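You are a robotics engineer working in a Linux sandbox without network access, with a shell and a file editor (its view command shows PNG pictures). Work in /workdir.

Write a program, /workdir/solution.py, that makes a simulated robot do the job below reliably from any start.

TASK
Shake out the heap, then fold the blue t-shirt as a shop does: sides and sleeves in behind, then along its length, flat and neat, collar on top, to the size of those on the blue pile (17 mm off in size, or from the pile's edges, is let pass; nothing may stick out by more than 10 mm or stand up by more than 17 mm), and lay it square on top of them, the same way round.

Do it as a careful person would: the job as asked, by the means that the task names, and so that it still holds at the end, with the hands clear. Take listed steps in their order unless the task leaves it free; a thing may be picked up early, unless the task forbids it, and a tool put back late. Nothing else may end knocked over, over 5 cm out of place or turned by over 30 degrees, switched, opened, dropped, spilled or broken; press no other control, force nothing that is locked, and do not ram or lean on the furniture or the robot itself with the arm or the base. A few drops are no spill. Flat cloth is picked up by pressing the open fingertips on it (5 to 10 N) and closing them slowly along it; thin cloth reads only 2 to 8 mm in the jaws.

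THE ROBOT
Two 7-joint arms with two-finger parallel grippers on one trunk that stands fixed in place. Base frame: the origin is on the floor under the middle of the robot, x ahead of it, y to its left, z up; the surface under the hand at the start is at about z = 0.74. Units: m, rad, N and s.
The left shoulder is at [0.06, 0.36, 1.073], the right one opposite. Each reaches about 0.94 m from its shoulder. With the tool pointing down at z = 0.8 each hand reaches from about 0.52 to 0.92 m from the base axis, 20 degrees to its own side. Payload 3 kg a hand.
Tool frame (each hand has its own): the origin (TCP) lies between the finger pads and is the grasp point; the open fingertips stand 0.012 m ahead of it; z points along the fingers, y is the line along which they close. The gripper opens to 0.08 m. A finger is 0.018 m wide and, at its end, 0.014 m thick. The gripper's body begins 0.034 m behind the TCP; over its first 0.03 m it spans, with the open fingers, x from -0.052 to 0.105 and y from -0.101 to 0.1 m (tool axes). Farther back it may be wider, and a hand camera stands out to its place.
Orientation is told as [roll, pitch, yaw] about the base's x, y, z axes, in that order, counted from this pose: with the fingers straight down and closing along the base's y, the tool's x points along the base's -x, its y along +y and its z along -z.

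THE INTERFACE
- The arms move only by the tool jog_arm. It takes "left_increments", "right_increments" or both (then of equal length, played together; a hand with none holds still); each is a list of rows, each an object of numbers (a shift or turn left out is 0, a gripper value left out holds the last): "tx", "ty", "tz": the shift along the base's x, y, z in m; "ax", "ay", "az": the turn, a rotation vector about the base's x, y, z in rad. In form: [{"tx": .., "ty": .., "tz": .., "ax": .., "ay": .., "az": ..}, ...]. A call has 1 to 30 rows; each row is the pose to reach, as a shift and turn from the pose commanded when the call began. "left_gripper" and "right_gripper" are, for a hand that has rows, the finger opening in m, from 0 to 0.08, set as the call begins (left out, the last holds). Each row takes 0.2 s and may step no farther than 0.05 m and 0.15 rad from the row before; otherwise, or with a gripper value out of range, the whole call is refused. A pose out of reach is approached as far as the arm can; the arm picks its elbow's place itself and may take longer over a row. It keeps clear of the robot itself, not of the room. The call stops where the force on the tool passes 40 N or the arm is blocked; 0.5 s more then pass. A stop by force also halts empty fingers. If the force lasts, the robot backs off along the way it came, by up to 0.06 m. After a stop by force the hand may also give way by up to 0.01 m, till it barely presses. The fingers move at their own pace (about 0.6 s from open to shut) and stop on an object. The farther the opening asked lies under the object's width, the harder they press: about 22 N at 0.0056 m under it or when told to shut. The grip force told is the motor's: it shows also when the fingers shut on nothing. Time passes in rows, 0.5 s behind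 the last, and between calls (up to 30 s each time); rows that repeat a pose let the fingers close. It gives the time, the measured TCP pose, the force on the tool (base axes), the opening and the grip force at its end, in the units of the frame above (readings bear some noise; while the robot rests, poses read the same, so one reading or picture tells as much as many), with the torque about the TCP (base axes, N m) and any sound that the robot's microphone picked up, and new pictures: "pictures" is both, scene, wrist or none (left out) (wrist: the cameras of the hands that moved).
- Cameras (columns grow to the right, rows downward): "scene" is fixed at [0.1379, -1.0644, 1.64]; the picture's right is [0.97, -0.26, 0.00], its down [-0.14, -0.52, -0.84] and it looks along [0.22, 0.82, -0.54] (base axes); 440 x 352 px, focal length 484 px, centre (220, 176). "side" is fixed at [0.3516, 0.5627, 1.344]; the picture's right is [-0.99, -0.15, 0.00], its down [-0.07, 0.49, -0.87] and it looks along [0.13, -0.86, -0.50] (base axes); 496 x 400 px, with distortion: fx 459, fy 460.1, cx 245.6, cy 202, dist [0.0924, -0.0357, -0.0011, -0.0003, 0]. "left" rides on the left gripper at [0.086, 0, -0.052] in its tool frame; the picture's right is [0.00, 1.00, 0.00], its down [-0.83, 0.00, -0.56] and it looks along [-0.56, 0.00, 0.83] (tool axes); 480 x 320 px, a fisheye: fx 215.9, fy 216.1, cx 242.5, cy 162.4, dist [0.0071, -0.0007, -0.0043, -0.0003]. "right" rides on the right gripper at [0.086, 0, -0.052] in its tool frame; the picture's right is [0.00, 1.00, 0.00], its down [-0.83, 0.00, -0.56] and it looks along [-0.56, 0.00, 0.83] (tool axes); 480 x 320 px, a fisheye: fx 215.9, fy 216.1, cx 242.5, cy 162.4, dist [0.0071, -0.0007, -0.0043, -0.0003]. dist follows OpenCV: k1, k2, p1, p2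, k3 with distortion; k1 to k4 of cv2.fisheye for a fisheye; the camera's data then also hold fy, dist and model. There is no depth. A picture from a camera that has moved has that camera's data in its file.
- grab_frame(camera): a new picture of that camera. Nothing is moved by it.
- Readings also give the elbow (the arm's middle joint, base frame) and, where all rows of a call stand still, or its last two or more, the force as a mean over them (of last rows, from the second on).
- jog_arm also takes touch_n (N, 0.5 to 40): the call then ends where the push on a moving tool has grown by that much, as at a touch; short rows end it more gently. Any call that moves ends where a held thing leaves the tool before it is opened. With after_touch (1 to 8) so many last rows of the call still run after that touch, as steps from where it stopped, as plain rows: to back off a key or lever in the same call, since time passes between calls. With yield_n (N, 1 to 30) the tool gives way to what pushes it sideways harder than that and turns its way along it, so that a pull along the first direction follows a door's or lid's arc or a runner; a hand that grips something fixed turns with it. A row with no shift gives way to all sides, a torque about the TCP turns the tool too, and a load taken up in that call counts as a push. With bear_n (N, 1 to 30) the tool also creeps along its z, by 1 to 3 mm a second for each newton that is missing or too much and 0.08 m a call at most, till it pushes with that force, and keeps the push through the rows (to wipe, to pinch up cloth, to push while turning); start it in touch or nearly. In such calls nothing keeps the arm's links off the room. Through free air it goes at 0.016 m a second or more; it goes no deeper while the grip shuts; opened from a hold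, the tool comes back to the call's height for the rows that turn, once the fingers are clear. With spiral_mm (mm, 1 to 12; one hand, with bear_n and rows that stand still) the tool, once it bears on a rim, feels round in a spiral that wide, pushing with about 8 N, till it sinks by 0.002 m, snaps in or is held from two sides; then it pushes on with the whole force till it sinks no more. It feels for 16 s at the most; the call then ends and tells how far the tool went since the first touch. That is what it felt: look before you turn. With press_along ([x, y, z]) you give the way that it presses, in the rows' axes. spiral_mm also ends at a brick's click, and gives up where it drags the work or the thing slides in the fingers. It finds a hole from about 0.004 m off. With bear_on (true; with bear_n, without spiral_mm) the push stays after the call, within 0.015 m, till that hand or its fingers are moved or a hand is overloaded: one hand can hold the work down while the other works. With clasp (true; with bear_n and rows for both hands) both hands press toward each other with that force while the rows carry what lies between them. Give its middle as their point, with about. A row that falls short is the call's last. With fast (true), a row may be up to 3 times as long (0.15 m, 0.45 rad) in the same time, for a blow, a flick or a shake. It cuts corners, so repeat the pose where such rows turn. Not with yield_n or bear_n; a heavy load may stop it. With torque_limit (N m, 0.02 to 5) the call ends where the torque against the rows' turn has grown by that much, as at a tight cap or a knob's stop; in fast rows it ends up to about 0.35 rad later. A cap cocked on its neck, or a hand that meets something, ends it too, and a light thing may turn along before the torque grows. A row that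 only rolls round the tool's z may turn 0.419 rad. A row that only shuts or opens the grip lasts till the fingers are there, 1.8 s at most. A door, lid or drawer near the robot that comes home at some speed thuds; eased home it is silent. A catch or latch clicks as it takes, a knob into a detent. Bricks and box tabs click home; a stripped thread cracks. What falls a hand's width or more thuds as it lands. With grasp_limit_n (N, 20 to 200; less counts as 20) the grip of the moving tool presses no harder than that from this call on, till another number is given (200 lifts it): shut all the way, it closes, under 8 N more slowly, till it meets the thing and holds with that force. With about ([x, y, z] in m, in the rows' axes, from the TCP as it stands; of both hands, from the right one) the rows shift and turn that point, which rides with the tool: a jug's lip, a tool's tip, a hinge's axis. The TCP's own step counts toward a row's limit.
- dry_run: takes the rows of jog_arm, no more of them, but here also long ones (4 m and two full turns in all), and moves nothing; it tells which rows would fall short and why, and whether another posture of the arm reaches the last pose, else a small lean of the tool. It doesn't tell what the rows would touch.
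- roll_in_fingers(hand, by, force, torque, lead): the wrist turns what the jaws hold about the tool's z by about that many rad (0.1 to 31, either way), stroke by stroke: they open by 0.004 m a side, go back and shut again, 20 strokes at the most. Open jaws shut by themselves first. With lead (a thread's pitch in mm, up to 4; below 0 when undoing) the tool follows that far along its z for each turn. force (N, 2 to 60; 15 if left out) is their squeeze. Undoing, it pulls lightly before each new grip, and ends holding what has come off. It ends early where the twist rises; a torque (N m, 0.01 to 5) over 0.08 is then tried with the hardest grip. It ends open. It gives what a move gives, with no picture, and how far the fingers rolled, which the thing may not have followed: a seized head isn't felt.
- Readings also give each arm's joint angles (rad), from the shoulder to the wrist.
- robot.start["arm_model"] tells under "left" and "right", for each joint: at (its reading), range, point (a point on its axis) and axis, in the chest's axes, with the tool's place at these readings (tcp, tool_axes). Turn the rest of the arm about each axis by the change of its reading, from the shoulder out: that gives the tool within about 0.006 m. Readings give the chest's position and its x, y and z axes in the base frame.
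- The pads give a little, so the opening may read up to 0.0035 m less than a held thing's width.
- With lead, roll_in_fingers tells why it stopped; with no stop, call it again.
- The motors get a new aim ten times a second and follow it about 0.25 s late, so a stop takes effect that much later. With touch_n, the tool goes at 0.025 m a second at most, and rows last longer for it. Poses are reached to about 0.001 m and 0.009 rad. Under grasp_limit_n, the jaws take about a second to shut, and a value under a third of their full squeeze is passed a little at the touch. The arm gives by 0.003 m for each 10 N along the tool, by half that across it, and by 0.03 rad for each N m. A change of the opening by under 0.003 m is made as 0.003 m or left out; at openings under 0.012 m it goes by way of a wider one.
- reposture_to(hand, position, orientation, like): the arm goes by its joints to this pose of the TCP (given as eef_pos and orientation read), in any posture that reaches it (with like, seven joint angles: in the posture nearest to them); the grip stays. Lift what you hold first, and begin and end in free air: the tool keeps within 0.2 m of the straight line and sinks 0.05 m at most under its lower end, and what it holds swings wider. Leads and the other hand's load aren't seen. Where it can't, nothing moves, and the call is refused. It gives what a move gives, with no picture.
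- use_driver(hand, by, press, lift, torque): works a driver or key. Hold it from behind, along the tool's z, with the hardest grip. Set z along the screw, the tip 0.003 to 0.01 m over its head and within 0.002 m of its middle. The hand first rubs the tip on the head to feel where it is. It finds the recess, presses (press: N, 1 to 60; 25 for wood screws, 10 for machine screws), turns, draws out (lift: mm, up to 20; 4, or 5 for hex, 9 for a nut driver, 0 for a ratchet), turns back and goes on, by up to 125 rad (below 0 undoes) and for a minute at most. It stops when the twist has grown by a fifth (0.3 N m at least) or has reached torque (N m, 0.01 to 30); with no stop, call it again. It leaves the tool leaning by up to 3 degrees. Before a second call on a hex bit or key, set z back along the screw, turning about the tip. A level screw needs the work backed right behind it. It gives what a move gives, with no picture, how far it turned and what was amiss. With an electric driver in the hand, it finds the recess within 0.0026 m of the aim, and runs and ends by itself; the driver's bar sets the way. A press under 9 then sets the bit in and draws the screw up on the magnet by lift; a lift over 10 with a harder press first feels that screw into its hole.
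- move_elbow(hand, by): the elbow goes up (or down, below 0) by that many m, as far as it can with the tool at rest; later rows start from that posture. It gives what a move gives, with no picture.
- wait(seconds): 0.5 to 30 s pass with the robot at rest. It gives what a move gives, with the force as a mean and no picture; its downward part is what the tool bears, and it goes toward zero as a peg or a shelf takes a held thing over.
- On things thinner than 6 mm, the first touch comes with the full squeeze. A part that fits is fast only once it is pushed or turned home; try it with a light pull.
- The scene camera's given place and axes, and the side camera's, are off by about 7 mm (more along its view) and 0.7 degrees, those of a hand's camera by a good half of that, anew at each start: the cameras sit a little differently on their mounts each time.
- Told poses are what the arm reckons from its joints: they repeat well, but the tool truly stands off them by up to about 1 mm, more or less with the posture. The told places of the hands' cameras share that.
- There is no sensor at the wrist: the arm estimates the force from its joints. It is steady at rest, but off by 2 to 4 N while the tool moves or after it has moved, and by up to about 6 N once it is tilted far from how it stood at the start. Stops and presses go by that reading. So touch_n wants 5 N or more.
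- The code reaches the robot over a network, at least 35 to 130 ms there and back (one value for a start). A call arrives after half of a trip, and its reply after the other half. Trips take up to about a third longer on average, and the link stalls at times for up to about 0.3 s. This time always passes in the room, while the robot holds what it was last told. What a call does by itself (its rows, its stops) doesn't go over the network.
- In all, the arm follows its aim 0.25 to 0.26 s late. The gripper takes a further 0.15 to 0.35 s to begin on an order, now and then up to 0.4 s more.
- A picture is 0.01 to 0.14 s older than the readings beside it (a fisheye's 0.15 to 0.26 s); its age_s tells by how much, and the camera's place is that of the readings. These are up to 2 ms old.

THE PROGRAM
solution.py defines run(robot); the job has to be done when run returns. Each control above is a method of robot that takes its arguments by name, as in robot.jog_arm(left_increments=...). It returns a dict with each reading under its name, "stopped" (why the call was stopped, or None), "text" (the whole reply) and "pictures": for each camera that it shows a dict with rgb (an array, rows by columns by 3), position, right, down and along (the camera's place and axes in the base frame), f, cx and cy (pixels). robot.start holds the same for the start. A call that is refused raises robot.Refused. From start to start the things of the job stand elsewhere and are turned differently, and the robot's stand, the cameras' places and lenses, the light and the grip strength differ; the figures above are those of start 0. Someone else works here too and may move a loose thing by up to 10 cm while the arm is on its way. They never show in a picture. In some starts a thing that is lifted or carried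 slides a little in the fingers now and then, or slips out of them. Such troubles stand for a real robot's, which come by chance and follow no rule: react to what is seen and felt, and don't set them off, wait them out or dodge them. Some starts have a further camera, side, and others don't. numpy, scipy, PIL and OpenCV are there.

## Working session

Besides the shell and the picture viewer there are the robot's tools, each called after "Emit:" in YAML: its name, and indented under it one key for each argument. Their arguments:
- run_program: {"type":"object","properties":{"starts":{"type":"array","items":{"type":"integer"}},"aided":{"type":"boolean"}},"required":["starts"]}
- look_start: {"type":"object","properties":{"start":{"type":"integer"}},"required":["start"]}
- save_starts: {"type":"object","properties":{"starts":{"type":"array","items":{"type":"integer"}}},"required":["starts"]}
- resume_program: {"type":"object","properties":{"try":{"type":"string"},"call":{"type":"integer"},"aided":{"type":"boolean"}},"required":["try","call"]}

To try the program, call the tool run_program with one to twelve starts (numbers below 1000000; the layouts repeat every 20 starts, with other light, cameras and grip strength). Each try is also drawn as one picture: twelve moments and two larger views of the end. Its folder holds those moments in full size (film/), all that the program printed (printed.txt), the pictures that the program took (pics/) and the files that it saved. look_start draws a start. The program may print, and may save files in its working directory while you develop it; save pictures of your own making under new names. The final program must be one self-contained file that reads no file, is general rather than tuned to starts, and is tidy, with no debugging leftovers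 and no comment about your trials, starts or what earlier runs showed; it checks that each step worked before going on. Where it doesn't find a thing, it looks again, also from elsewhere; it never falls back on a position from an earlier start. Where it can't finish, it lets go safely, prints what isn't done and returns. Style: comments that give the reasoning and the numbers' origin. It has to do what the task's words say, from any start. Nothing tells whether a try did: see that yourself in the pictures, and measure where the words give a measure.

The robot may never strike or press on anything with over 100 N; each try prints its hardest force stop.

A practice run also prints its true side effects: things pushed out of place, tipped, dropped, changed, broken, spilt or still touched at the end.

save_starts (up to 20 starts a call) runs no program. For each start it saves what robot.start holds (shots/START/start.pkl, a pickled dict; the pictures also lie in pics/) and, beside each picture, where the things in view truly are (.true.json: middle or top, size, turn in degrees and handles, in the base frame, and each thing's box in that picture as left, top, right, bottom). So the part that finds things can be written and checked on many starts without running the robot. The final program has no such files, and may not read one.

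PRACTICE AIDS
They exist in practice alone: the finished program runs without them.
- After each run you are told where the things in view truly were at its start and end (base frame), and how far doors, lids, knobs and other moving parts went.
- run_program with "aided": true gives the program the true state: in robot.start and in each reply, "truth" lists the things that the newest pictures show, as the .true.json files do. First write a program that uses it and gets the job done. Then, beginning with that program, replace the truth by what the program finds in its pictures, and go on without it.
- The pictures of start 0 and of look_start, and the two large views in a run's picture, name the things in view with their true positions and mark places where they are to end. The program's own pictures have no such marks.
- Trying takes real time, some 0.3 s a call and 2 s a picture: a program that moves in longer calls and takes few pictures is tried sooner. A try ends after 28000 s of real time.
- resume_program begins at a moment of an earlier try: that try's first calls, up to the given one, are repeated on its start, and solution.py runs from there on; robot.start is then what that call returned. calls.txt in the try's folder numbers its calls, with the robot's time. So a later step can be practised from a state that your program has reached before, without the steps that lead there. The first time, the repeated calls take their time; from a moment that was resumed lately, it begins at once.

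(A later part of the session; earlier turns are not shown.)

```bash
cd /workdir; cat src/c_shape.py; cat dev/t_after.py; cat dev/ed.py; cat dev/build.sh
```

```text
# ----------------------------------------------------------------------------- the shirt's shape
# One half of the flat shirt's outline as (u, v) from the middle of its hem, measured in pictures:
# hem corner, armpit, the two ends of the cuff, shoulder, collar tip and neck.
HALF_SHIRT = np.array([(0.157, 0.0), (0.16, 0.255), (0.205, 0.255), (0.24, 0.335),
                       (0.135, 0.385), (0.052, 0.43), (0.0, 0.42)])
SHIRT = np.vstack([HALF_SHIRT, HALF_SHIRT[-2::-1] * [-1, 1]])
HEM_CORNER, ARMPIT, CUFF_LOW, CUFF_TIP, SHOULDER_TOP, COLLAR_TIP, NECK = HALF_SHIRT
STATIONS = np.arange(0.05, 0.39, 0.02)      # the v at which the folded sides are measured
COLLAR_HALF = STATIONS > 0.2                # those of the half that ends on top


def just_inside(mask, tip, radius=0.028):
    """Where to pinch a tip of the cloth: about 12 mm in from both edges of a square corner."""
    return MAP_XY[mask & (np.linalg.norm(MAP_XY - tip, axis=-1) < radius)].mean(axis=0)


def farthest(points, direction):
    return points[np.argmax(points @ direction)]


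def find_hem(shirt, by_cuffs):
    """The hem's frame, if the shirt lies open: it is the one straight edge of its width with a square
    corner at each end. Laid down by its cuffs, the shirt has its hem toward the robot; so an edge
    without a notch is preferred there, and is taken even if a pleat makes the body taper.
    """
    rim, size = outline(shirt), area(shirt)
    tips = cv2.approxPolyDP(cv2.convexHull(rim.astype(np.float32)), 0.003, True)[:, 0]
    across, along = np.meshgrid(np.linspace(-1, 1, 31), np.linspace(0.025, 0.12, 6))
    best, best_score = None, 0
    for left, right in itertools.permutations(tips, 2):
        half = np.linalg.norm(left - right) / 2
        if not 0.8 < half / HEM_CORNER[0] < 1.08:
            continue
        hem = Frame((left + right) / 2, leftward(right - left))
        likely = by_cuffs and hem.along[0] > 0.8 and sample(shirt, hem.at(across * (half - 0.03), 0.012)).all()
        if size < (0.07 if likely else 0.097):      # open, the shirt covers 0.1 to 0.14 m^2, doubled 0.06 to 0.09
            continue
        inside = sample(shirt, hem.at(across * (half - 0.022 - 0.4 * along * likely), along)).mean(axis=0).min()
        beside = sample(shirt, hem.at(across[:, [0, -1]] * (half + 0.035), along[:, :2])).mean()
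        below = sample(shirt, hem.at(across * half, -0.02)).mean()
        score = inside - beside - below
        if score > 0.8 and score + half + likely > best_score:
            best, best_score = hem, score + half + likely
    if best is None:
        return None
    left, right = (hem_corner(shirt, best, side) for side in (1, -1))
    return Frame((left + right) / 2, leftward(right - left))


def hem_corner(shirt, frame, side):
    return farthest(outline(shirt), side * frame.across - frame.along)


def cuff_tip(shirt, frame, side):
    rim = outline(shirt)
    return rim[np.argmax(rim @ (side * frame.across + 0.3 * frame.along) + (frame.local(rim)[1] > 0.25))]


def shows_front(shirt, white, hem):
    """Whether an open shirt lies face up, as far as can be told.

    Laid down by the cuffs, it has its collar part turned over. Face up, that may hide all of the
    print; face down, it brings a sliver of the emblem into view along its fold.
    """
    end = np.percentile(hem.local(MAP_XY[shirt])[1], 99.5)
    v = hem.local(MAP_XY[white & morph(shirt, cv2.MORPH_ERODE, 0.008)])[1]
    return np.sum(v < end - 0.04) * CELL ** 2 > 0.0003 or (end < 0.35 and np.sum(v >= end - 0.04) * CELL ** 2 < 0.0001)


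def thick_part(shirt):
    """The shirt without its thin tips, which may stand up and are then seen out of place."""
    return blobs(morph(shirt, cv2.MORPH_OPEN, 0.016), 0)[0]


def rim_tips(shirt):
    """(hand, tip) all round a heap; first those that stick out most, where fewest layers lie."""
    shirt = thick_part(shirt)
    centre, rim = MAP_XY[shirt].mean(axis=0), outline(shirt)
    tips = [farthest(rim, heading(angle)) for angle in np.radians(np.arange(0, 360, 20))]
    tips.sort(key=lambda tip: area(shirt & (np.linalg.norm(MAP_XY - tip, axis=-1) < 0.05)))
    return [("left" if tip[1] > centre[1] else "right", tip) for tip in tips]


def sided_tips(shirt, hem, face_up, tip_of):
    """The hem corner or the cuff of an open shirt that is each hand's to take.

    Each side goes to the hand that will have it when the shirt lies ready to be folded: face down,
    with its collar toward the robot.
    """
    return {hand: tip_of(thick_part(shirt), hem, SIDE[hand] if face_up else -SIDE[hand]) for hand in HANDS}


def loose_pairs(shirt, laid):
    """Pairs of tips to hang a shirt by that was laid down doubled, heading this way; the best first.

    The corner that lies farthest off the fold is a cuff, and the end of the fold that is farther
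    from it is the other cuff. The nearer end, a hem corner, opens the shirt too, but sideways.
    """
    tips = cv2.approxPolyDP(cv2.convexHull(outline(thick_part(shirt)).astype(np.float32)), 0.003, True)[:, 0]
    ends = [farthest(tips, laid + side * leftward(laid)) for side in (1, -1)]
    depth = np.abs((tips - ends[0]) @ leftward(unit(ends[1] - ends[0])))
    # The share of cloth round a tip is 1/4 at a true corner and nears 1/2 along an edge.
    bluntness = np.array([shirt[np.linalg.norm(MAP_XY - tip, axis=-1) < 0.05].mean() for tip in tips])
    loose = tips[np.argmax(np.where(depth > 0.5 * depth.max(), depth - 0.6 * bluntness, -1))]
    ends.sort(key=lambda end: -np.linalg.norm(end - loose))
    return [dict(zip(HANDS, pair)) for end in ends if np.linalg.norm(end - loose) > 0.2
            for pair in ((end, loose), (loose, end))]


def along_edges(corners):
    """Points 10 mm apart along a line of (u, v) corners."""
    return np.vstack([np.linspace(start, end, int(np.linalg.norm(end - start) / 0.01), endpoint=False)
                      for start, end in zip(corners, corners[1:])])


def firm_edges(folds):
    """The edges that lie in a known place even if sleeves or hem curl: collar, shoulders and sides.

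    folds has an entry for each side (1 or -1) that is being folded in: None, or once it is done its
    flank at the STATIONS.
    """
    points = []
    for side in (1, -1):
        top = along_edges(np.array([NECK, COLLAR_TIP, SHOULDER_TOP]))
        points.append(top[top[:, 0] < (0.072 if side in folds else 1)] * [side, 1])    # short of the fold
        if side not in folds:
            points.append(along_edges(np.array([HEM_CORNER + [0, 0.045], ARMPIT - [0, 0.02]])) * [side, 1])
        elif folds[side] is not None:
            points.append(np.c_[side * folds[side], STATIONS])
    return np.vstack(points)


def settle(shirt, frame, edges):
    """Shifts and turns a frame till these (u, v) points lie on the outline; also gives how far each is inside."""
    depth = -distance_outside(shirt)

    def moved(change):
        return Frame(frame.origin + change[:2], heading(bearing(frame.along) + change[2]))

    def misfit(change):
        return map_coordinates(depth, ((moved(change).at(*edges.T) - MAP_ORIGIN) / CELL).T, order=1, mode="nearest")
    # The light pull toward the given frame settles what the edges leave open.
    fit = least_squares(lambda change: np.r_[misfit(change - 1), 0.1 * (change - 1)], np.ones(3),
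                        loss="soft_l1", f_scale=0.003, diff_step=1e-3)
    return moved(fit.x - 1), misfit(fit.x - 1)


def flank(shirt, frame, side, stations):
    """How far out to one side the shirt reaches at each of these v."""
    u, v = frame.local(outline(shirt))
    return np.array([np.max(side * u[np.abs(v - station) < 0.01], initial=0) for station in stations])


def strip_axis(shirt, frame):
    """The frame on the middle line of a shirt with both sides folded in, and its two flanks at the stations."""
    offsets = (flank(shirt, frame, 1, STATIONS) - flank(shirt, frame, -1, STATIONS)) / 2
    slope, offset = np.polyfit(STATIONS, offsets, 1)
    axis = Frame(frame.at(offset, 0), frame.along + slope * frame.across)
    return axis, np.array([flank(shirt, axis, side, STATIONS) for side in (1, -1)])
import sys; sys.path[:0]=['/tmp','/workdir/dev']
from data import *
tiles=[]; n=0
for name,f,T,p,a in states(sys.argv[1:]):
    if not p.startswith(('lay_by_cuffs','turn_over','open_sleeve')): continue
    z=np.load(f); s=z['shirt']
    if not s.any(): continue
    n+=1
    h0,h1=find_hem(s,False),find_hem(s,p.startswith('lay_by'))
    if (h0 is None)!=(h1 is None) or h0 and np.linalg.norm(h0.origin-h1.origin)>0.01 or (h1 is None and area(s)>0.07):
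        pol=[([h.at(0.15,0),h.at(-0.15,0),h.at(0,0),h.at(0,0.1),h.at(0,0)],c) for h,c in ((h0,(0,0,255)),(h1,(0,255,0))) if h]
        dots=[(hem_corner(thick_part(s),h1,k),(255,255,255)) for k in (1,-1)] if h1 else []
        tiles.append(tile(f,f'{name[1:]} {1000*area(s):.0f} {"" if not h1 else "DU"[int(shows_front(s,z["white"],h1))]}',dots,w=220,polys=pol))
print(n,len(tiles)); sheet(tiles[:63],9)
def sub(path, old, new):
    s=open(path).read(); assert s.count(old)==1,(path,old[:60],s.count(old)); open(path,'w').write(s.replace(old,new))
def between(path, a, b, new):
    s=open(path).read(); i=s.index(a); j=s.index(b,i) if b else len(s); open(path,'w').write(s[:i]+new+s[j:])
A='/workdir/src/a_arms.py'; B='/workdir/src/b_eyes.py'; C='/workdir/src/c_shape.py'; D='/workdir/src/d_job.py'; H='/workdir/dev/hook.py'
#!/bin/bash
cd /workdir; cat src/*.py > /tmp/core.py; cat src/*.py dev/hook.py "$@" > solution.py; python3 -m pyflakes solution.py 2>/dev/null | head
```

```bash
cd /workdir; cat src/a_arms.py src/b_eyes.py
```

```text
"""Shakes out a heaped t-shirt, folds it as a shop does and lays it on the pile of folded ones.

1. The pile is measured with the hand cameras; it gives the size to fold to.
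2. The shirt is shaken and hung by its corners till it lies open and face down.
3. Each side with its sleeve is folded onto the back, then the collar half over the hem half.
4. Both hands lift the packet by its fold and lay it on the pile.
Each step is checked, by the jaws' opening or in pictures. Lengths are in m, angles in rad.
"""
import itertools
from contextlib import suppress

import cv2
import numpy as np
from scipy.ndimage import map_coordinates
from scipy.optimize import least_squares
from scipy.spatial.transform import Rotation

HANDS = ("left", "right")
SIDE = {"left": 1, "right": -1}
OTHER = {"left": "right", "right": "left"}
QUARTER = np.pi / 2
TABLE = 0.74                                # height of the work top, from the task
SHOULDER = np.array([0.06, 0.36, 1.073])    # the left one, from the task


class Setback(Exception):
    """A step did not work out; the job goes on from a fresh look at the table."""


class GiveUp(Exception):
    """The job cannot be finished."""


def unit(vector):
    return np.asarray(vector, float) / np.linalg.norm(vector)


def heading(angle):
    return np.array([np.cos(angle), np.sin(angle)])


def bearing(vector):
    return float(np.arctan2(vector[1], vector[0]))


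def leftward(vector):
    return np.array([-vector[1], vector[0]])


def wrap(angle):
    return (angle + np.pi) % (2 * np.pi) - np.pi


# ---------------------------------------------------------------------------------- hand poses
# A pose is [x, y, z, yaw, lean x, lean y]. At yaw 0 the jaws close along y and the camera sits on
# the robot's side of the hand; the lean tips the fingers from straight down toward that direction.
# Such poses can be blended linearly, and the wrist then turns the way that its joint allows.

FINGERS_DOWN = np.diag([-1.0, 1.0, -1.0])
# The last joint runs from -3.65 to 2.08 rad (arm_model). As yaw, counted from the arm's own
# direction and positive where the camera swings outward, that is this range, less 0.25 each side.
WRIST_RANGE = (-1.83, 3.40)
NEAREST, FARTHEST = 0.18, 0.705     # the wrist's distance from the shoulder; a straight arm spans 0.719 m
# Points on the underside of the gripper's body and of its camera, in tool axes (from the task).
HAND_UNDERSIDE = np.array([[x, y, -0.034] for x in (-0.052, -0.01, 0.035) for y in np.linspace(-0.101, 0.101, 11)]
                          + [[x, y, -0.034] for x in (0.055, 0.075, 0.095, 0.115) for y in (-0.03, 0, 0.03)])


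def pose_at(xy, z, yaw=0.0, lean=(0.0, 0.0)):
    return np.array([xy[0], xy[1], z, yaw, lean[0], lean[1]], float)


def tipping(lean):
    return Rotation.from_rotvec([lean[1], -lean[0], 0.0])


def attitude(pose):
    return (tipping(pose[4:]) * Rotation.from_rotvec([0, 0, pose[3]])).as_matrix() @ FINGERS_DOWN


def from_shoulder(hand, xy):
    return np.asarray(xy[:2]) - SHOULDER[:2] * [1, SIDE[hand]]


def wrist_turn(hand, xy, yaw):
    return -SIDE[hand] * (yaw - bearing(from_shoulder(hand, xy)))


def unwound(hand, xy, yaw):
    """The same yaw, plus the whole turns that bring it nearest to the middle of the wrist's range."""
    offset = wrist_turn(hand, xy, yaw) - np.mean(WRIST_RANGE)
    return yaw - SIDE[hand] * (wrap(offset) - offset)


def wrist_limited(hand, xy, yaw):
    turn = wrist_turn(hand, xy, yaw)
    return yaw - SIDE[hand] * (np.clip(turn, *WRIST_RANGE) - turn)


def wrist_distance(hand, pose):
    """Shoulder to wrist centre, which lies 0.207 m behind the TCP and 0.088 m inward (arm_model)."""
    fingers = attitude(pose)[:, 2]
    flange = pose[:3] - 0.207 * fingers - SHOULDER * [1, SIDE[hand], 1]
    return np.linalg.norm(flange - 0.088 * unit(flange - (flange @ fingers) * fingers))


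def within_reach(hand, pose):
    """The pose, leaned just enough to keep the wrist where the elbow's range lets it go."""
    pose = pose.copy()
    outward = unit(from_shoulder(hand, pose))
    while np.linalg.norm(pose[4:]) < 1.15:      # past that, leaning gains no more reach
        distance = wrist_distance(hand, pose)
        if NEAREST <= distance <= FARTHEST:
            break
        pose[4:] += 0.015 * outward * (1 if distance > 0.5 else -1)
    return pose


def hands_gap(first, second):
    """The least distance, seen from above, between the bodies of two hands in these poses."""
    first, second = ((pose[:3] + HAND_UNDERSIDE @ attitude(pose).T)[:, :2] for pose in (first, second))
    return np.linalg.norm(first[:, None] - second, axis=-1).min()


def arms_gap(places):
    """How far, seen from above, the nearer hand stays on its own side of the arm that reaches past it."""
    gaps = [np.inf]
    for hand in HANDS:
        arm = unit(from_shoulder(OTHER[hand], places[OTHER[hand]]))
        offset = places[hand][:2] - places[OTHER[hand]][:2]
        if offset @ arm < 0:
            gaps.append(SIDE[hand] * offset @ leftward(arm))
    return min(gaps)


class Arms:
    """Moves the hands through poses, and raises Setback where they do not get there."""

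    def __init__(self, robot):
        self.robot = robot
        self.state = dict(robot.start)

    def call(self, name, **arguments):
        try:
            reply = getattr(self.robot, name)(**arguments)
        except self.robot.Refused as refusal:
            raise Setback(f"{name} was refused: {refusal}") from refusal
        self.state.update(reply)
        return reply

    def attitude(self, hand):
        return Rotation.from_euler("xyz", self.state[hand + "_orientation"]).as_matrix() @ FINGERS_DOWN

    def pose(self, hand):
        position, axes = self.state[hand + "_eef_pos"], self.attitude(hand)
        lean = axes[:2, 2] / np.sinc(np.arccos(np.clip(-axes[2, 2], -1, 1)) / np.pi)
        yaw = bearing(-tipping(lean).inv().apply(axes[:, 0]))
        return pose_at(position, position[2], unwound(hand, position, yaw), lean)

    def holds(self, hand):
        # Empty jaws shut to 0.5 mm or less; cloth keeps them 2 mm or more apart.
        return 0.001 < self.state[hand + "_width"] < 0.025

    def rows(self, hand, poses):
        start, axes = self.pose(hand)[:3], self.attitude(hand)
        steps = [np.r_[pose[:3] - start, Rotation.from_matrix(attitude(pose) @ axes.T).as_rotvec()]
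                 for pose in poses]
        return [dict(zip(("tx", "ty", "tz", "ax", "ay", "az"), step.tolist())) for step in steps]

    def follow(self, paths, opening=None, **options):
        """Plays equally long lists of poses, one for each hand that moves."""
        paths = {hand: [within_reach(hand, pose) for pose in path] for hand, path in paths.items()}
        count, done = len(next(iter(paths.values()))), 0
        while done < count:
            # A call takes 30 rows, and its rotation vectors have to stay short of half a turn.
            end = done + 1
            while end < min(count, done + 30) and all(
                    abs(path[end][3] - path[done][3]) < 2.3 for path in paths.values()):
                end += 1
            arguments = {hand + "_increments": self.rows(hand, path[done:end]) for hand, path in paths.items()}
            if opening is not None:
                arguments.update({hand + "_gripper": opening for hand in paths})
            reply = self.call("jog_arm", **arguments, **options)
            if reply["stopped"]:
                if "touch_n" in options and all(self.holds(hand) for hand in paths):
                    return
                raise Setback(f"a move was stopped: {reply['stopped']}")
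            for hand, path in paths.items():
                if "bear_n" not in options and np.linalg.norm(self.pose(hand)[:3] - path[end - 1][:3]) > 0.015:
                    raise Setback(f"the {hand} arm fell short")
            done = end

    def line(self, goals, step=0.04, turn=0.12, start=None):
        """Straight paths to the goal poses, in rows no longer than step (m) and turn (rad)."""
        start = start or {hand: self.pose(hand) for hand in goals}
        changes = {hand: within_reach(hand, goal) - start[hand] for hand, goal in goals.items()}
        count = int(max(1, *(np.ceil(max(np.linalg.norm(change[:3]) / step, np.linalg.norm(change[3:]) / turn))
                             for change in changes.values())))
        return {hand: [start[hand] + change * (row + 1) / count for row in range(count)]
                for hand, change in changes.items()}

    def move(self, *waypoints, step=0.04, turn=0.12, rest=0, opening=None, **options):
        """Goes through the waypoints (each a dict of hand: pose) without a halt, then rests some rows."""
        paths = {hand: [self.pose(hand)] for hand in waypoints[0]}
        for goals in waypoints:
            leg = self.line(goals, step, turn, {hand: path[-1] for hand, path in paths.items()})
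            paths = {hand: path + leg[hand] for hand, path in paths.items()}
        self.follow({hand: path[1:] + path[-1:] * rest for hand, path in paths.items()}, opening, **options)

    def dash(self, *waypoints, **options):
        """A quick move of empty hands through free air."""
        self.move(*waypoints, step=0.09, turn=0.3, fast=True, **options)

    def shifted(self, hands, shift):
        return {hand: self.pose(hand) + np.r_[shift, 0, 0, 0] for hand in hands}

    def level(self, hands, z):
        return {hand: np.r_[self.pose(hand)[:2], z, self.pose(hand)[3:]] for hand in hands}

    def stay(self, hands, **options):
        self.follow({hand: [self.pose(hand)] for hand in hands}, **options)

    def straighten_elbow(self, hand, always=False):
        """Over many moves the elbow creeps sideways; this puts it back upright, with the hand in place."""
        joints = self.state[hand + "_joint angles"]
        if not always and abs(joints[2]) < 0.35 and abs(joints[4]) < 0.8:
            return
        pose = self.pose(hand)
        swing = -SIDE[hand] * bearing(from_shoulder(hand, pose))
        upright = [swing, 0.1, 0.0, 1.7, 0.0, 1.6, -wrist_turn(hand, pose, pose[3])]
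        try:
            self.call("reposture_to", hand=hand, position=list(self.state[hand + "_eef_pos"]),
                      orientation=list(self.state[hand + "_orientation"]), like=[float(a) for a in upright])
        except Setback:
            pass    # nothing has moved, and the present posture still works


# ------------------------------------------------------------------------------------- pictures
# Pictures of the hand cameras are redrawn as maps: the view from straight above onto a level
# plane. A map's rows run along x and its columns along y.

CELL = 0.002    # about one camera pixel from half a metre up
MAP_ORIGIN = np.array([0.12, -0.72])
MAP_XY = MAP_ORIGIN + CELL * np.stack(np.indices((470, 630)), axis=-1)
CAMERA_ON_HAND = np.array([0.086, 0.0, -0.052])     # from the task, in tool axes
CAMERA_SLANT = np.arctan2(0.56, 0.83)               # it looks toward the fingers by this angle
FINGER_ROW = 0.66                                   # share of the picture's rows above the fingers


def camera_over(xy, z, yaw=0.0, tilt=0.25):
    """The hand pose that puts its camera at this place, looking down and ahead by tilt."""
    pose = pose_at(xy, z, yaw, (tilt - CAMERA_SLANT) * heading(yaw))
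    pose[:3] -= attitude(pose) @ CAMERA_ON_HAND
    return pose


def project(picture, points, error):
    """Pixels of base-frame points; error is the mount's shift and turn, in the camera's axes."""
    axes = np.array([picture["right"], picture["down"], picture["along"]])
    local = ((points - picture["position"]) @ axes.T - error[:3]) @ Rotation.from_rotvec(error[3:]).as_matrix()
    radius = np.hypot(local[..., 0], local[..., 1]) + 1e-12
    angle = np.arctan2(radius, local[..., 2])
    scale = angle * np.polyval([*picture["dist"][::-1], 1], angle ** 2) / radius
    return local[..., :2] * scale[..., None] * [picture["f"], picture["fy"]] + [picture["cx"], picture["cy"]]


def disc(diameter):
    size = 2 * int(round(diameter / CELL / 2)) + 1
    return cv2.getStructuringElement(cv2.MORPH_ELLIPSE, (size, size))


def morph(mask, operation, diameter):
    return cv2.morphologyEx(mask.astype(np.uint8), operation, disc(diameter)) > 0


def grown(mask, margin):
    return clearance(mask) <= margin


def clearance(mask):
    """For each cell, the distance to the nearest cell of the mask."""
    return CELL * cv2.distanceTransform((~mask).astype(np.uint8), cv2.DIST_L2, cv2.DIST_MASK_PRECISE)


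def distance_outside(mask):
    """For each cell, the distance to the mask's edge; below 0 inside."""
    distance = clearance(mask) - clearance(~mask)
    return distance - np.sign(distance) * CELL / 2


def area(mask):
    return mask.sum() * CELL ** 2


def blobs(mask, least_area):
    """The connected parts of a mask that cover least_area (m^2) or more, largest first."""
    _, labels, stats, _ = cv2.connectedComponentsWithStats(mask.astype(np.uint8))
    areas = stats[1:, cv2.CC_STAT_AREA] * CELL ** 2
    return [labels == index + 1 for index in np.argsort(-areas) if areas[index] >= least_area]


def outline(mask):
    """Base-frame points round the largest part of a mask, counter-clockwise from above."""
    contours, _ = cv2.findContours(mask.astype(np.uint8), cv2.RETR_EXTERNAL, cv2.CHAIN_APPROX_NONE)
    return MAP_ORIGIN + CELL * max(contours, key=cv2.contourArea)[:, 0, ::-1]


def polygon_mask(corners):
    cells = np.round((np.asarray(corners) - MAP_ORIGIN)[:, ::-1] / CELL * 16).astype(np.int32)
    return cv2.fillPoly(np.zeros(MAP_XY.shape[:2], np.uint8), [cells], 1, shift=4) > 0


def hull_mask(points):
    return polygon_mask(cv2.convexHull(np.asarray(points, np.float32))[:, 0])


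def sample(layer, points):
    cells = np.round((np.asarray(points) - MAP_ORIGIN) / CELL).astype(int)
    cells = np.clip(cells, 0, np.array(layer.shape[:2]) - 1)
    return layer[cells[..., 0], cells[..., 1]]


class View:
    """One picture as a map at height z, sorted into blue cloth, its white print and bare wood."""

    def __init__(self, picture, error, z):
        self.eye, self.z = np.asarray(picture["position"]), z
        pixels = project(picture, np.dstack([MAP_XY, np.full(MAP_XY.shape[:2], z)]), error).astype(np.float32)
        height, width = picture["rgb"].shape[:2]
        off_centre = np.linalg.norm(pixels - [picture["cx"], picture["cy"]], axis=-1)
        # The fisheye's image circle is as wide as the picture, and dark at its rim.
        self.seen = (pixels[..., 1] > 1) & (pixels[..., 1] < FINGER_ROW * height) & (off_centre < 0.46 * width)
        colour = cv2.remap(picture["rgb"].astype(np.float32), pixels, None, cv2.INTER_LINEAR)
        self.colour = cv2.GaussianBlur(colour, (0, 0), 0.6) + 1
        red, green, blue = np.moveaxis(self.colour, -1, 0)

        # These ratios do not depend on the light's strength. Blueness is about 0.5 on the cloth,
        # -0.4 on wood and near 0 on anything white or grey; the share of green tells wood from
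        # red or yellow things, and the cloth from teal ones.
        blueness = (blue - red) / (blue + red)
        hue = (green - blue) / np.maximum(red - blue, 1)
        warm = self.seen & (blueness < -0.15)
        wood_blueness, wood_hue = (np.median(blueness[warm]), np.median(hue[warm])) if warm.any() else (-0.4, 0.55)
        self.wood = self.seen & (np.abs(blueness / wood_blueness - 1.1) < 0.5) & (np.abs(hue - wood_hue) < 0.22)
        bluish = self.seen & (blue > 1.15 * green)
        core = morph(bluish & (blueness > 0.22), cv2.MORPH_OPEN, 0.006)
        core |= bluish & (blueness > 0.12) & grown(core, 0.04)     # seen aslant, the cloth has a pale sheen
        # Where blue is nearly level with red, a blurred edge is half cloth and half wood.
        blue_cloth = self.seen & grown(core, 0.004) & (blueness > -0.05)

        # The print is what is neither blue nor wood within the cloth's hull, an emblem's radius
        # deep at most; it lies on the outline where a fold crosses it.
        inner, self.cloth = np.zeros_like(core), np.zeros_like(core)
        for blob in blobs(blue_cloth, 0.002):      # anything smaller is some other blue thing
            inner |= hull_mask(outline(blob)) & grown(blob, 0.05)
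            self.cloth |= blob
        inner &= self.seen & ~grown(morph(self.wood, cv2.MORPH_OPEN, 0.008), 0.003)
        self.cloth |= inner
        # The print reflects about four times as much red as the cloth; its edge lies halfway.
        self.white = inner & (red > 2.5 * np.median(red[core])) if core.any() else inner

    def shadow_of(self, corners, top):
        """The cells that a block with this footprint, from the table up to top, covers in the map."""
        scales = [(self.eye[2] - self.z) / (self.eye[2] - z) for z in (TABLE, top)]
        return hull_mask(np.vstack([self.eye[:2] + (corners - self.eye[:2]) * scale for scale in scales]))

    def raised(self, mask, height):
        """Where the cells of a mask lie if what they show stands this much higher than the map."""
        scale = 1 - height / (self.eye[2] - self.z)
        row, column = (1 - scale) * (self.eye[:2] - MAP_ORIGIN) / CELL
        shrink = np.array([[scale, 0, column], [0, scale, row]])
        return cv2.warpAffine(mask.astype(np.uint8), shrink, mask.shape[::-1], flags=cv2.INTER_NEAREST) > 0

    def emblem_near(self, place, within):
        """The middle of the whole, round emblem that lies nearest to place, or None."""
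        found = []
        for blob in blobs(morph(self.white, cv2.MORPH_OPEN, 0.04), 0.004):    # the opening drops the lettering
            rim = outline(blob)
            middle = MAP_XY[polygon_mask(rim)].mean(axis=0)
            radii = np.linalg.norm(rim - middle, axis=1)
            if radii.std() < 0.07 * radii.mean() and self.seen[grown(blob, 0.006)].all():
                found.append((np.linalg.norm(middle - place), tuple(middle)))
        return np.array(min(found)[1]) if found and min(found)[0] < within else None


class Frame:
    """A place and a direction on the table: v runs along a shirt toward its collar, u to v's left."""

    def __init__(self, origin, along):
        self.origin, self.along = np.asarray(origin, float), unit(along)
        self.across = leftward(self.along)

    def at(self, u, v):
        return self.origin + np.multiply.outer(u, self.across) + np.multiply.outer(v, self.along)

    def local(self, points):
        offset = np.asarray(points) - self.origin
        return offset @ self.across, offset @ self.along


class Pile(Frame):
    """The top shirt of the pile, measured in a view from above; the origin is its middle."""

    def __init__(self, view, emblem):
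        offset = MAP_XY - emblem
        distance = np.linalg.norm(offset, axis=-1)
        blob = next(part for part in blobs(view.cloth & (distance < 0.19), 0) if sample(part, emblem))
        rim = outline(blob)
        gap = np.minimum(clearance(blob ^ morph(blob, cv2.MORPH_ERODE, 0.004)), 0.006)

        # A folded shirt is its own mirror image, and the cap on the gaps discounts a heap that touches it.
        def lopsidedness(frame):
            u, v = frame.local(rim)
            return sample(gap, frame.at(-u, v)).mean()
        axis = min((Frame(emblem + shift * leftward(heading(angle)), heading(angle))
                    for angle in np.radians(np.arange(0, 180, 0.5)) for shift in (-0.002, 0, 0.002)),
                   key=lopsidedness)
        # The lettering lies under the emblem, on the side away from the collar.
        lettering = view.white & blob & (distance > 0.055) & (distance < 0.09)
        if lettering.any() and offset[lettering].mean(axis=0) @ axis.along > 0:
            axis = Frame(axis.origin, -axis.along)

        u, v = axis.local(rim)
        flank = (np.abs(v - 0.03) < 0.07) & (np.abs(u) < 0.11)
        middle = np.abs(u) < 0.065
        if not ((flank & (u > 0)).any() and (flank & (u < 0)).any()):
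            raise Setback("the pile's sides are hidden")
        left, right = np.median(u[flank & (u > 0)]), np.median(u[flank & (u < 0)])
        fold, collar = np.median(v[middle & (v < 0)]), v[middle].max()
        super().__init__(axis.at((left + right) / 2, (fold + collar) / 2), axis.along)
        self.width, self.length, self.top, self.emblem = left - right, collar - fold, view.z, emblem

    def corners(self, margin=0.0):
        return self.at((self.width / 2 + margin) * np.array([1, -1, -1, 1]),
                       (self.length / 2 + margin) * np.array([1, 1, -1, -1]))


def shirt_in(views, pile):
    """The mask of the largest piece of cloth beside the pile, or None."""
    cloth = np.any([view.cloth & ~view.shadow_of(pile.corners(0.016), pile.top) for view in views], axis=0)
    # Raised cloth looks wider than it is; where any view shows wood, there is none.
    cloth &= ~np.any([grown(view.wood, 0.003) & ~view.cloth for view in views], axis=0)
    parts = blobs(morph(cloth, cv2.MORPH_OPEN, 0.004), 0.002)
    return polygon_mask(outline(parts[0])) if parts else None


class Table:
    """What lies where on the table, from several views at the table's height."""

    TALL = 0.085    # every other thing is taken to be this tall, as a basket or a small bottle is

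    def __init__(self, views, pile, earlier=None):
        hidden = [view.shadow_of(pile.corners(0.016), pile.top) for view in views]
        self.shirt = shirt_in(views, pile)
        self.white = np.any([view.white & ~shadow for view, shadow in zip(views, hidden)], axis=0)
        self.whole = self.shirt is not None and np.any([view.seen for view in views], axis=0)[grown(self.shirt, 0.01)].all()

        if earlier is None:
            top = blobs(morph(np.any([view.wood for view in views], axis=0), cv2.MORPH_OPEN, 0.012), 0)[0]
            depth = top.sum(axis=0)
            free_run = top[:, depth > 0.9 * depth.max()]
            self.edge = MAP_ORIGIN[0] + CELL * np.median(free_run.argmax(axis=0))
            self.wall = MAP_ORIGIN[0] + CELL * (len(top) - 1 - np.median(free_run[::-1].argmax(axis=0)))
        else:
            self.edge, self.wall = earlier.edge, earlier.wall
        beyond = (MAP_XY[..., 0] < self.edge + 0.01) | (MAP_XY[..., 0] > self.wall - 0.02)

        # Nothing stands on a line of sight that ends on bare table or cloth; what such lines leave,
        # level by level, are the things. Each camera reports those on its own side, where they hide least.
        middle = np.mean([view.eye[1] for view in views])
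        own = [view.seen & ~beyond & (np.sign(view.eye[1] - middle) * (MAP_XY[..., 1] - middle) > -0.01) for view in views]
        bare = [view.seen & morph(view.wood | grown(view.cloth, 0.006) | shadow, cv2.MORPH_CLOSE, 0.008)
                for view, shadow in zip(views, hidden)]
        levels = [~beyond & (earlier is None)]      # at first, what is not in view counts as taken
        for level in np.arange(0, self.TALL, 0.01):
            seen, free = (np.any([view.raised(mask, level) for view, mask in zip(views, masks)], axis=0)
                          for masks in (own, bare))
            # Out of view, a level is like the one under it and a little wider, as a basket flares.
            levels.append(morph((seen | grown(levels[-1], CELL)) & ~free, cv2.MORPH_OPEN, 0.006))
        cleared = seen | np.any(np.logical_and(own, bare), axis=0)
        self.things = earlier.things & ~cleared if earlier else np.zeros_like(beyond)
        # A glint on the wood shows in one view only, so what it leaves does not reach down to the table.
        feet = np.any(levels[1:4], axis=0)
        for part in blobs(np.any(levels[1:], axis=0), 0):
            self.things |= part & feet[part].any()

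        things, on_pile = grown(morph(self.things, cv2.MORPH_CLOSE, 0.04), 0.006), polygon_mask(pile.corners(0.012))
        self.height = np.select([MAP_XY[..., 0] > self.wall - 0.015, things, on_pile],
                                [1.0, self.TALL, pile.top - TABLE + 0.004], 0.0)
        self.hand_room = distance_outside(self.height >= self.TALL)
        self.cloth_room = distance_outside((self.height > 0) | beyond)

    def has_room_for(self, pose, opening):
        """Whether a hand in this pose stays off the things, the pile and the wall."""
        axes = attitude(pose)
        underside = pose[:3] + HAND_UNDERSIDE @ axes.T
        fingers = pose[:2] + np.outer([-1, 0, 1], axes[:2, 1]) * (opening / 2 + 0.014)
        return bool(np.all(underside[:, 2] - TABLE >= np.maximum(sample(self.height, underside[:, :2]), 0.012))
                    and np.all(pose[2] - TABLE >= sample(self.height, fingers)))

    def best_place(self, places, shape):
        """The frame among places that leaves most room round a shape.

        Each row of shape is (u, v, room): a point of the cloth, and the room that a hand needs
        there to pinch it later (0 if none has to).
        """
        u, v, room = np.transpose(shape)

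        def margin(place):
            points = place.at(u, v)
            spare = np.minimum(sample(self.cloth_room, points), sample(self.hand_room, points) - room)
            return np.sort(np.minimum(spare, 0.04))[:4] @ [1, 0.3, 0.1, 0.1]
        return max(places, key=margin)
```

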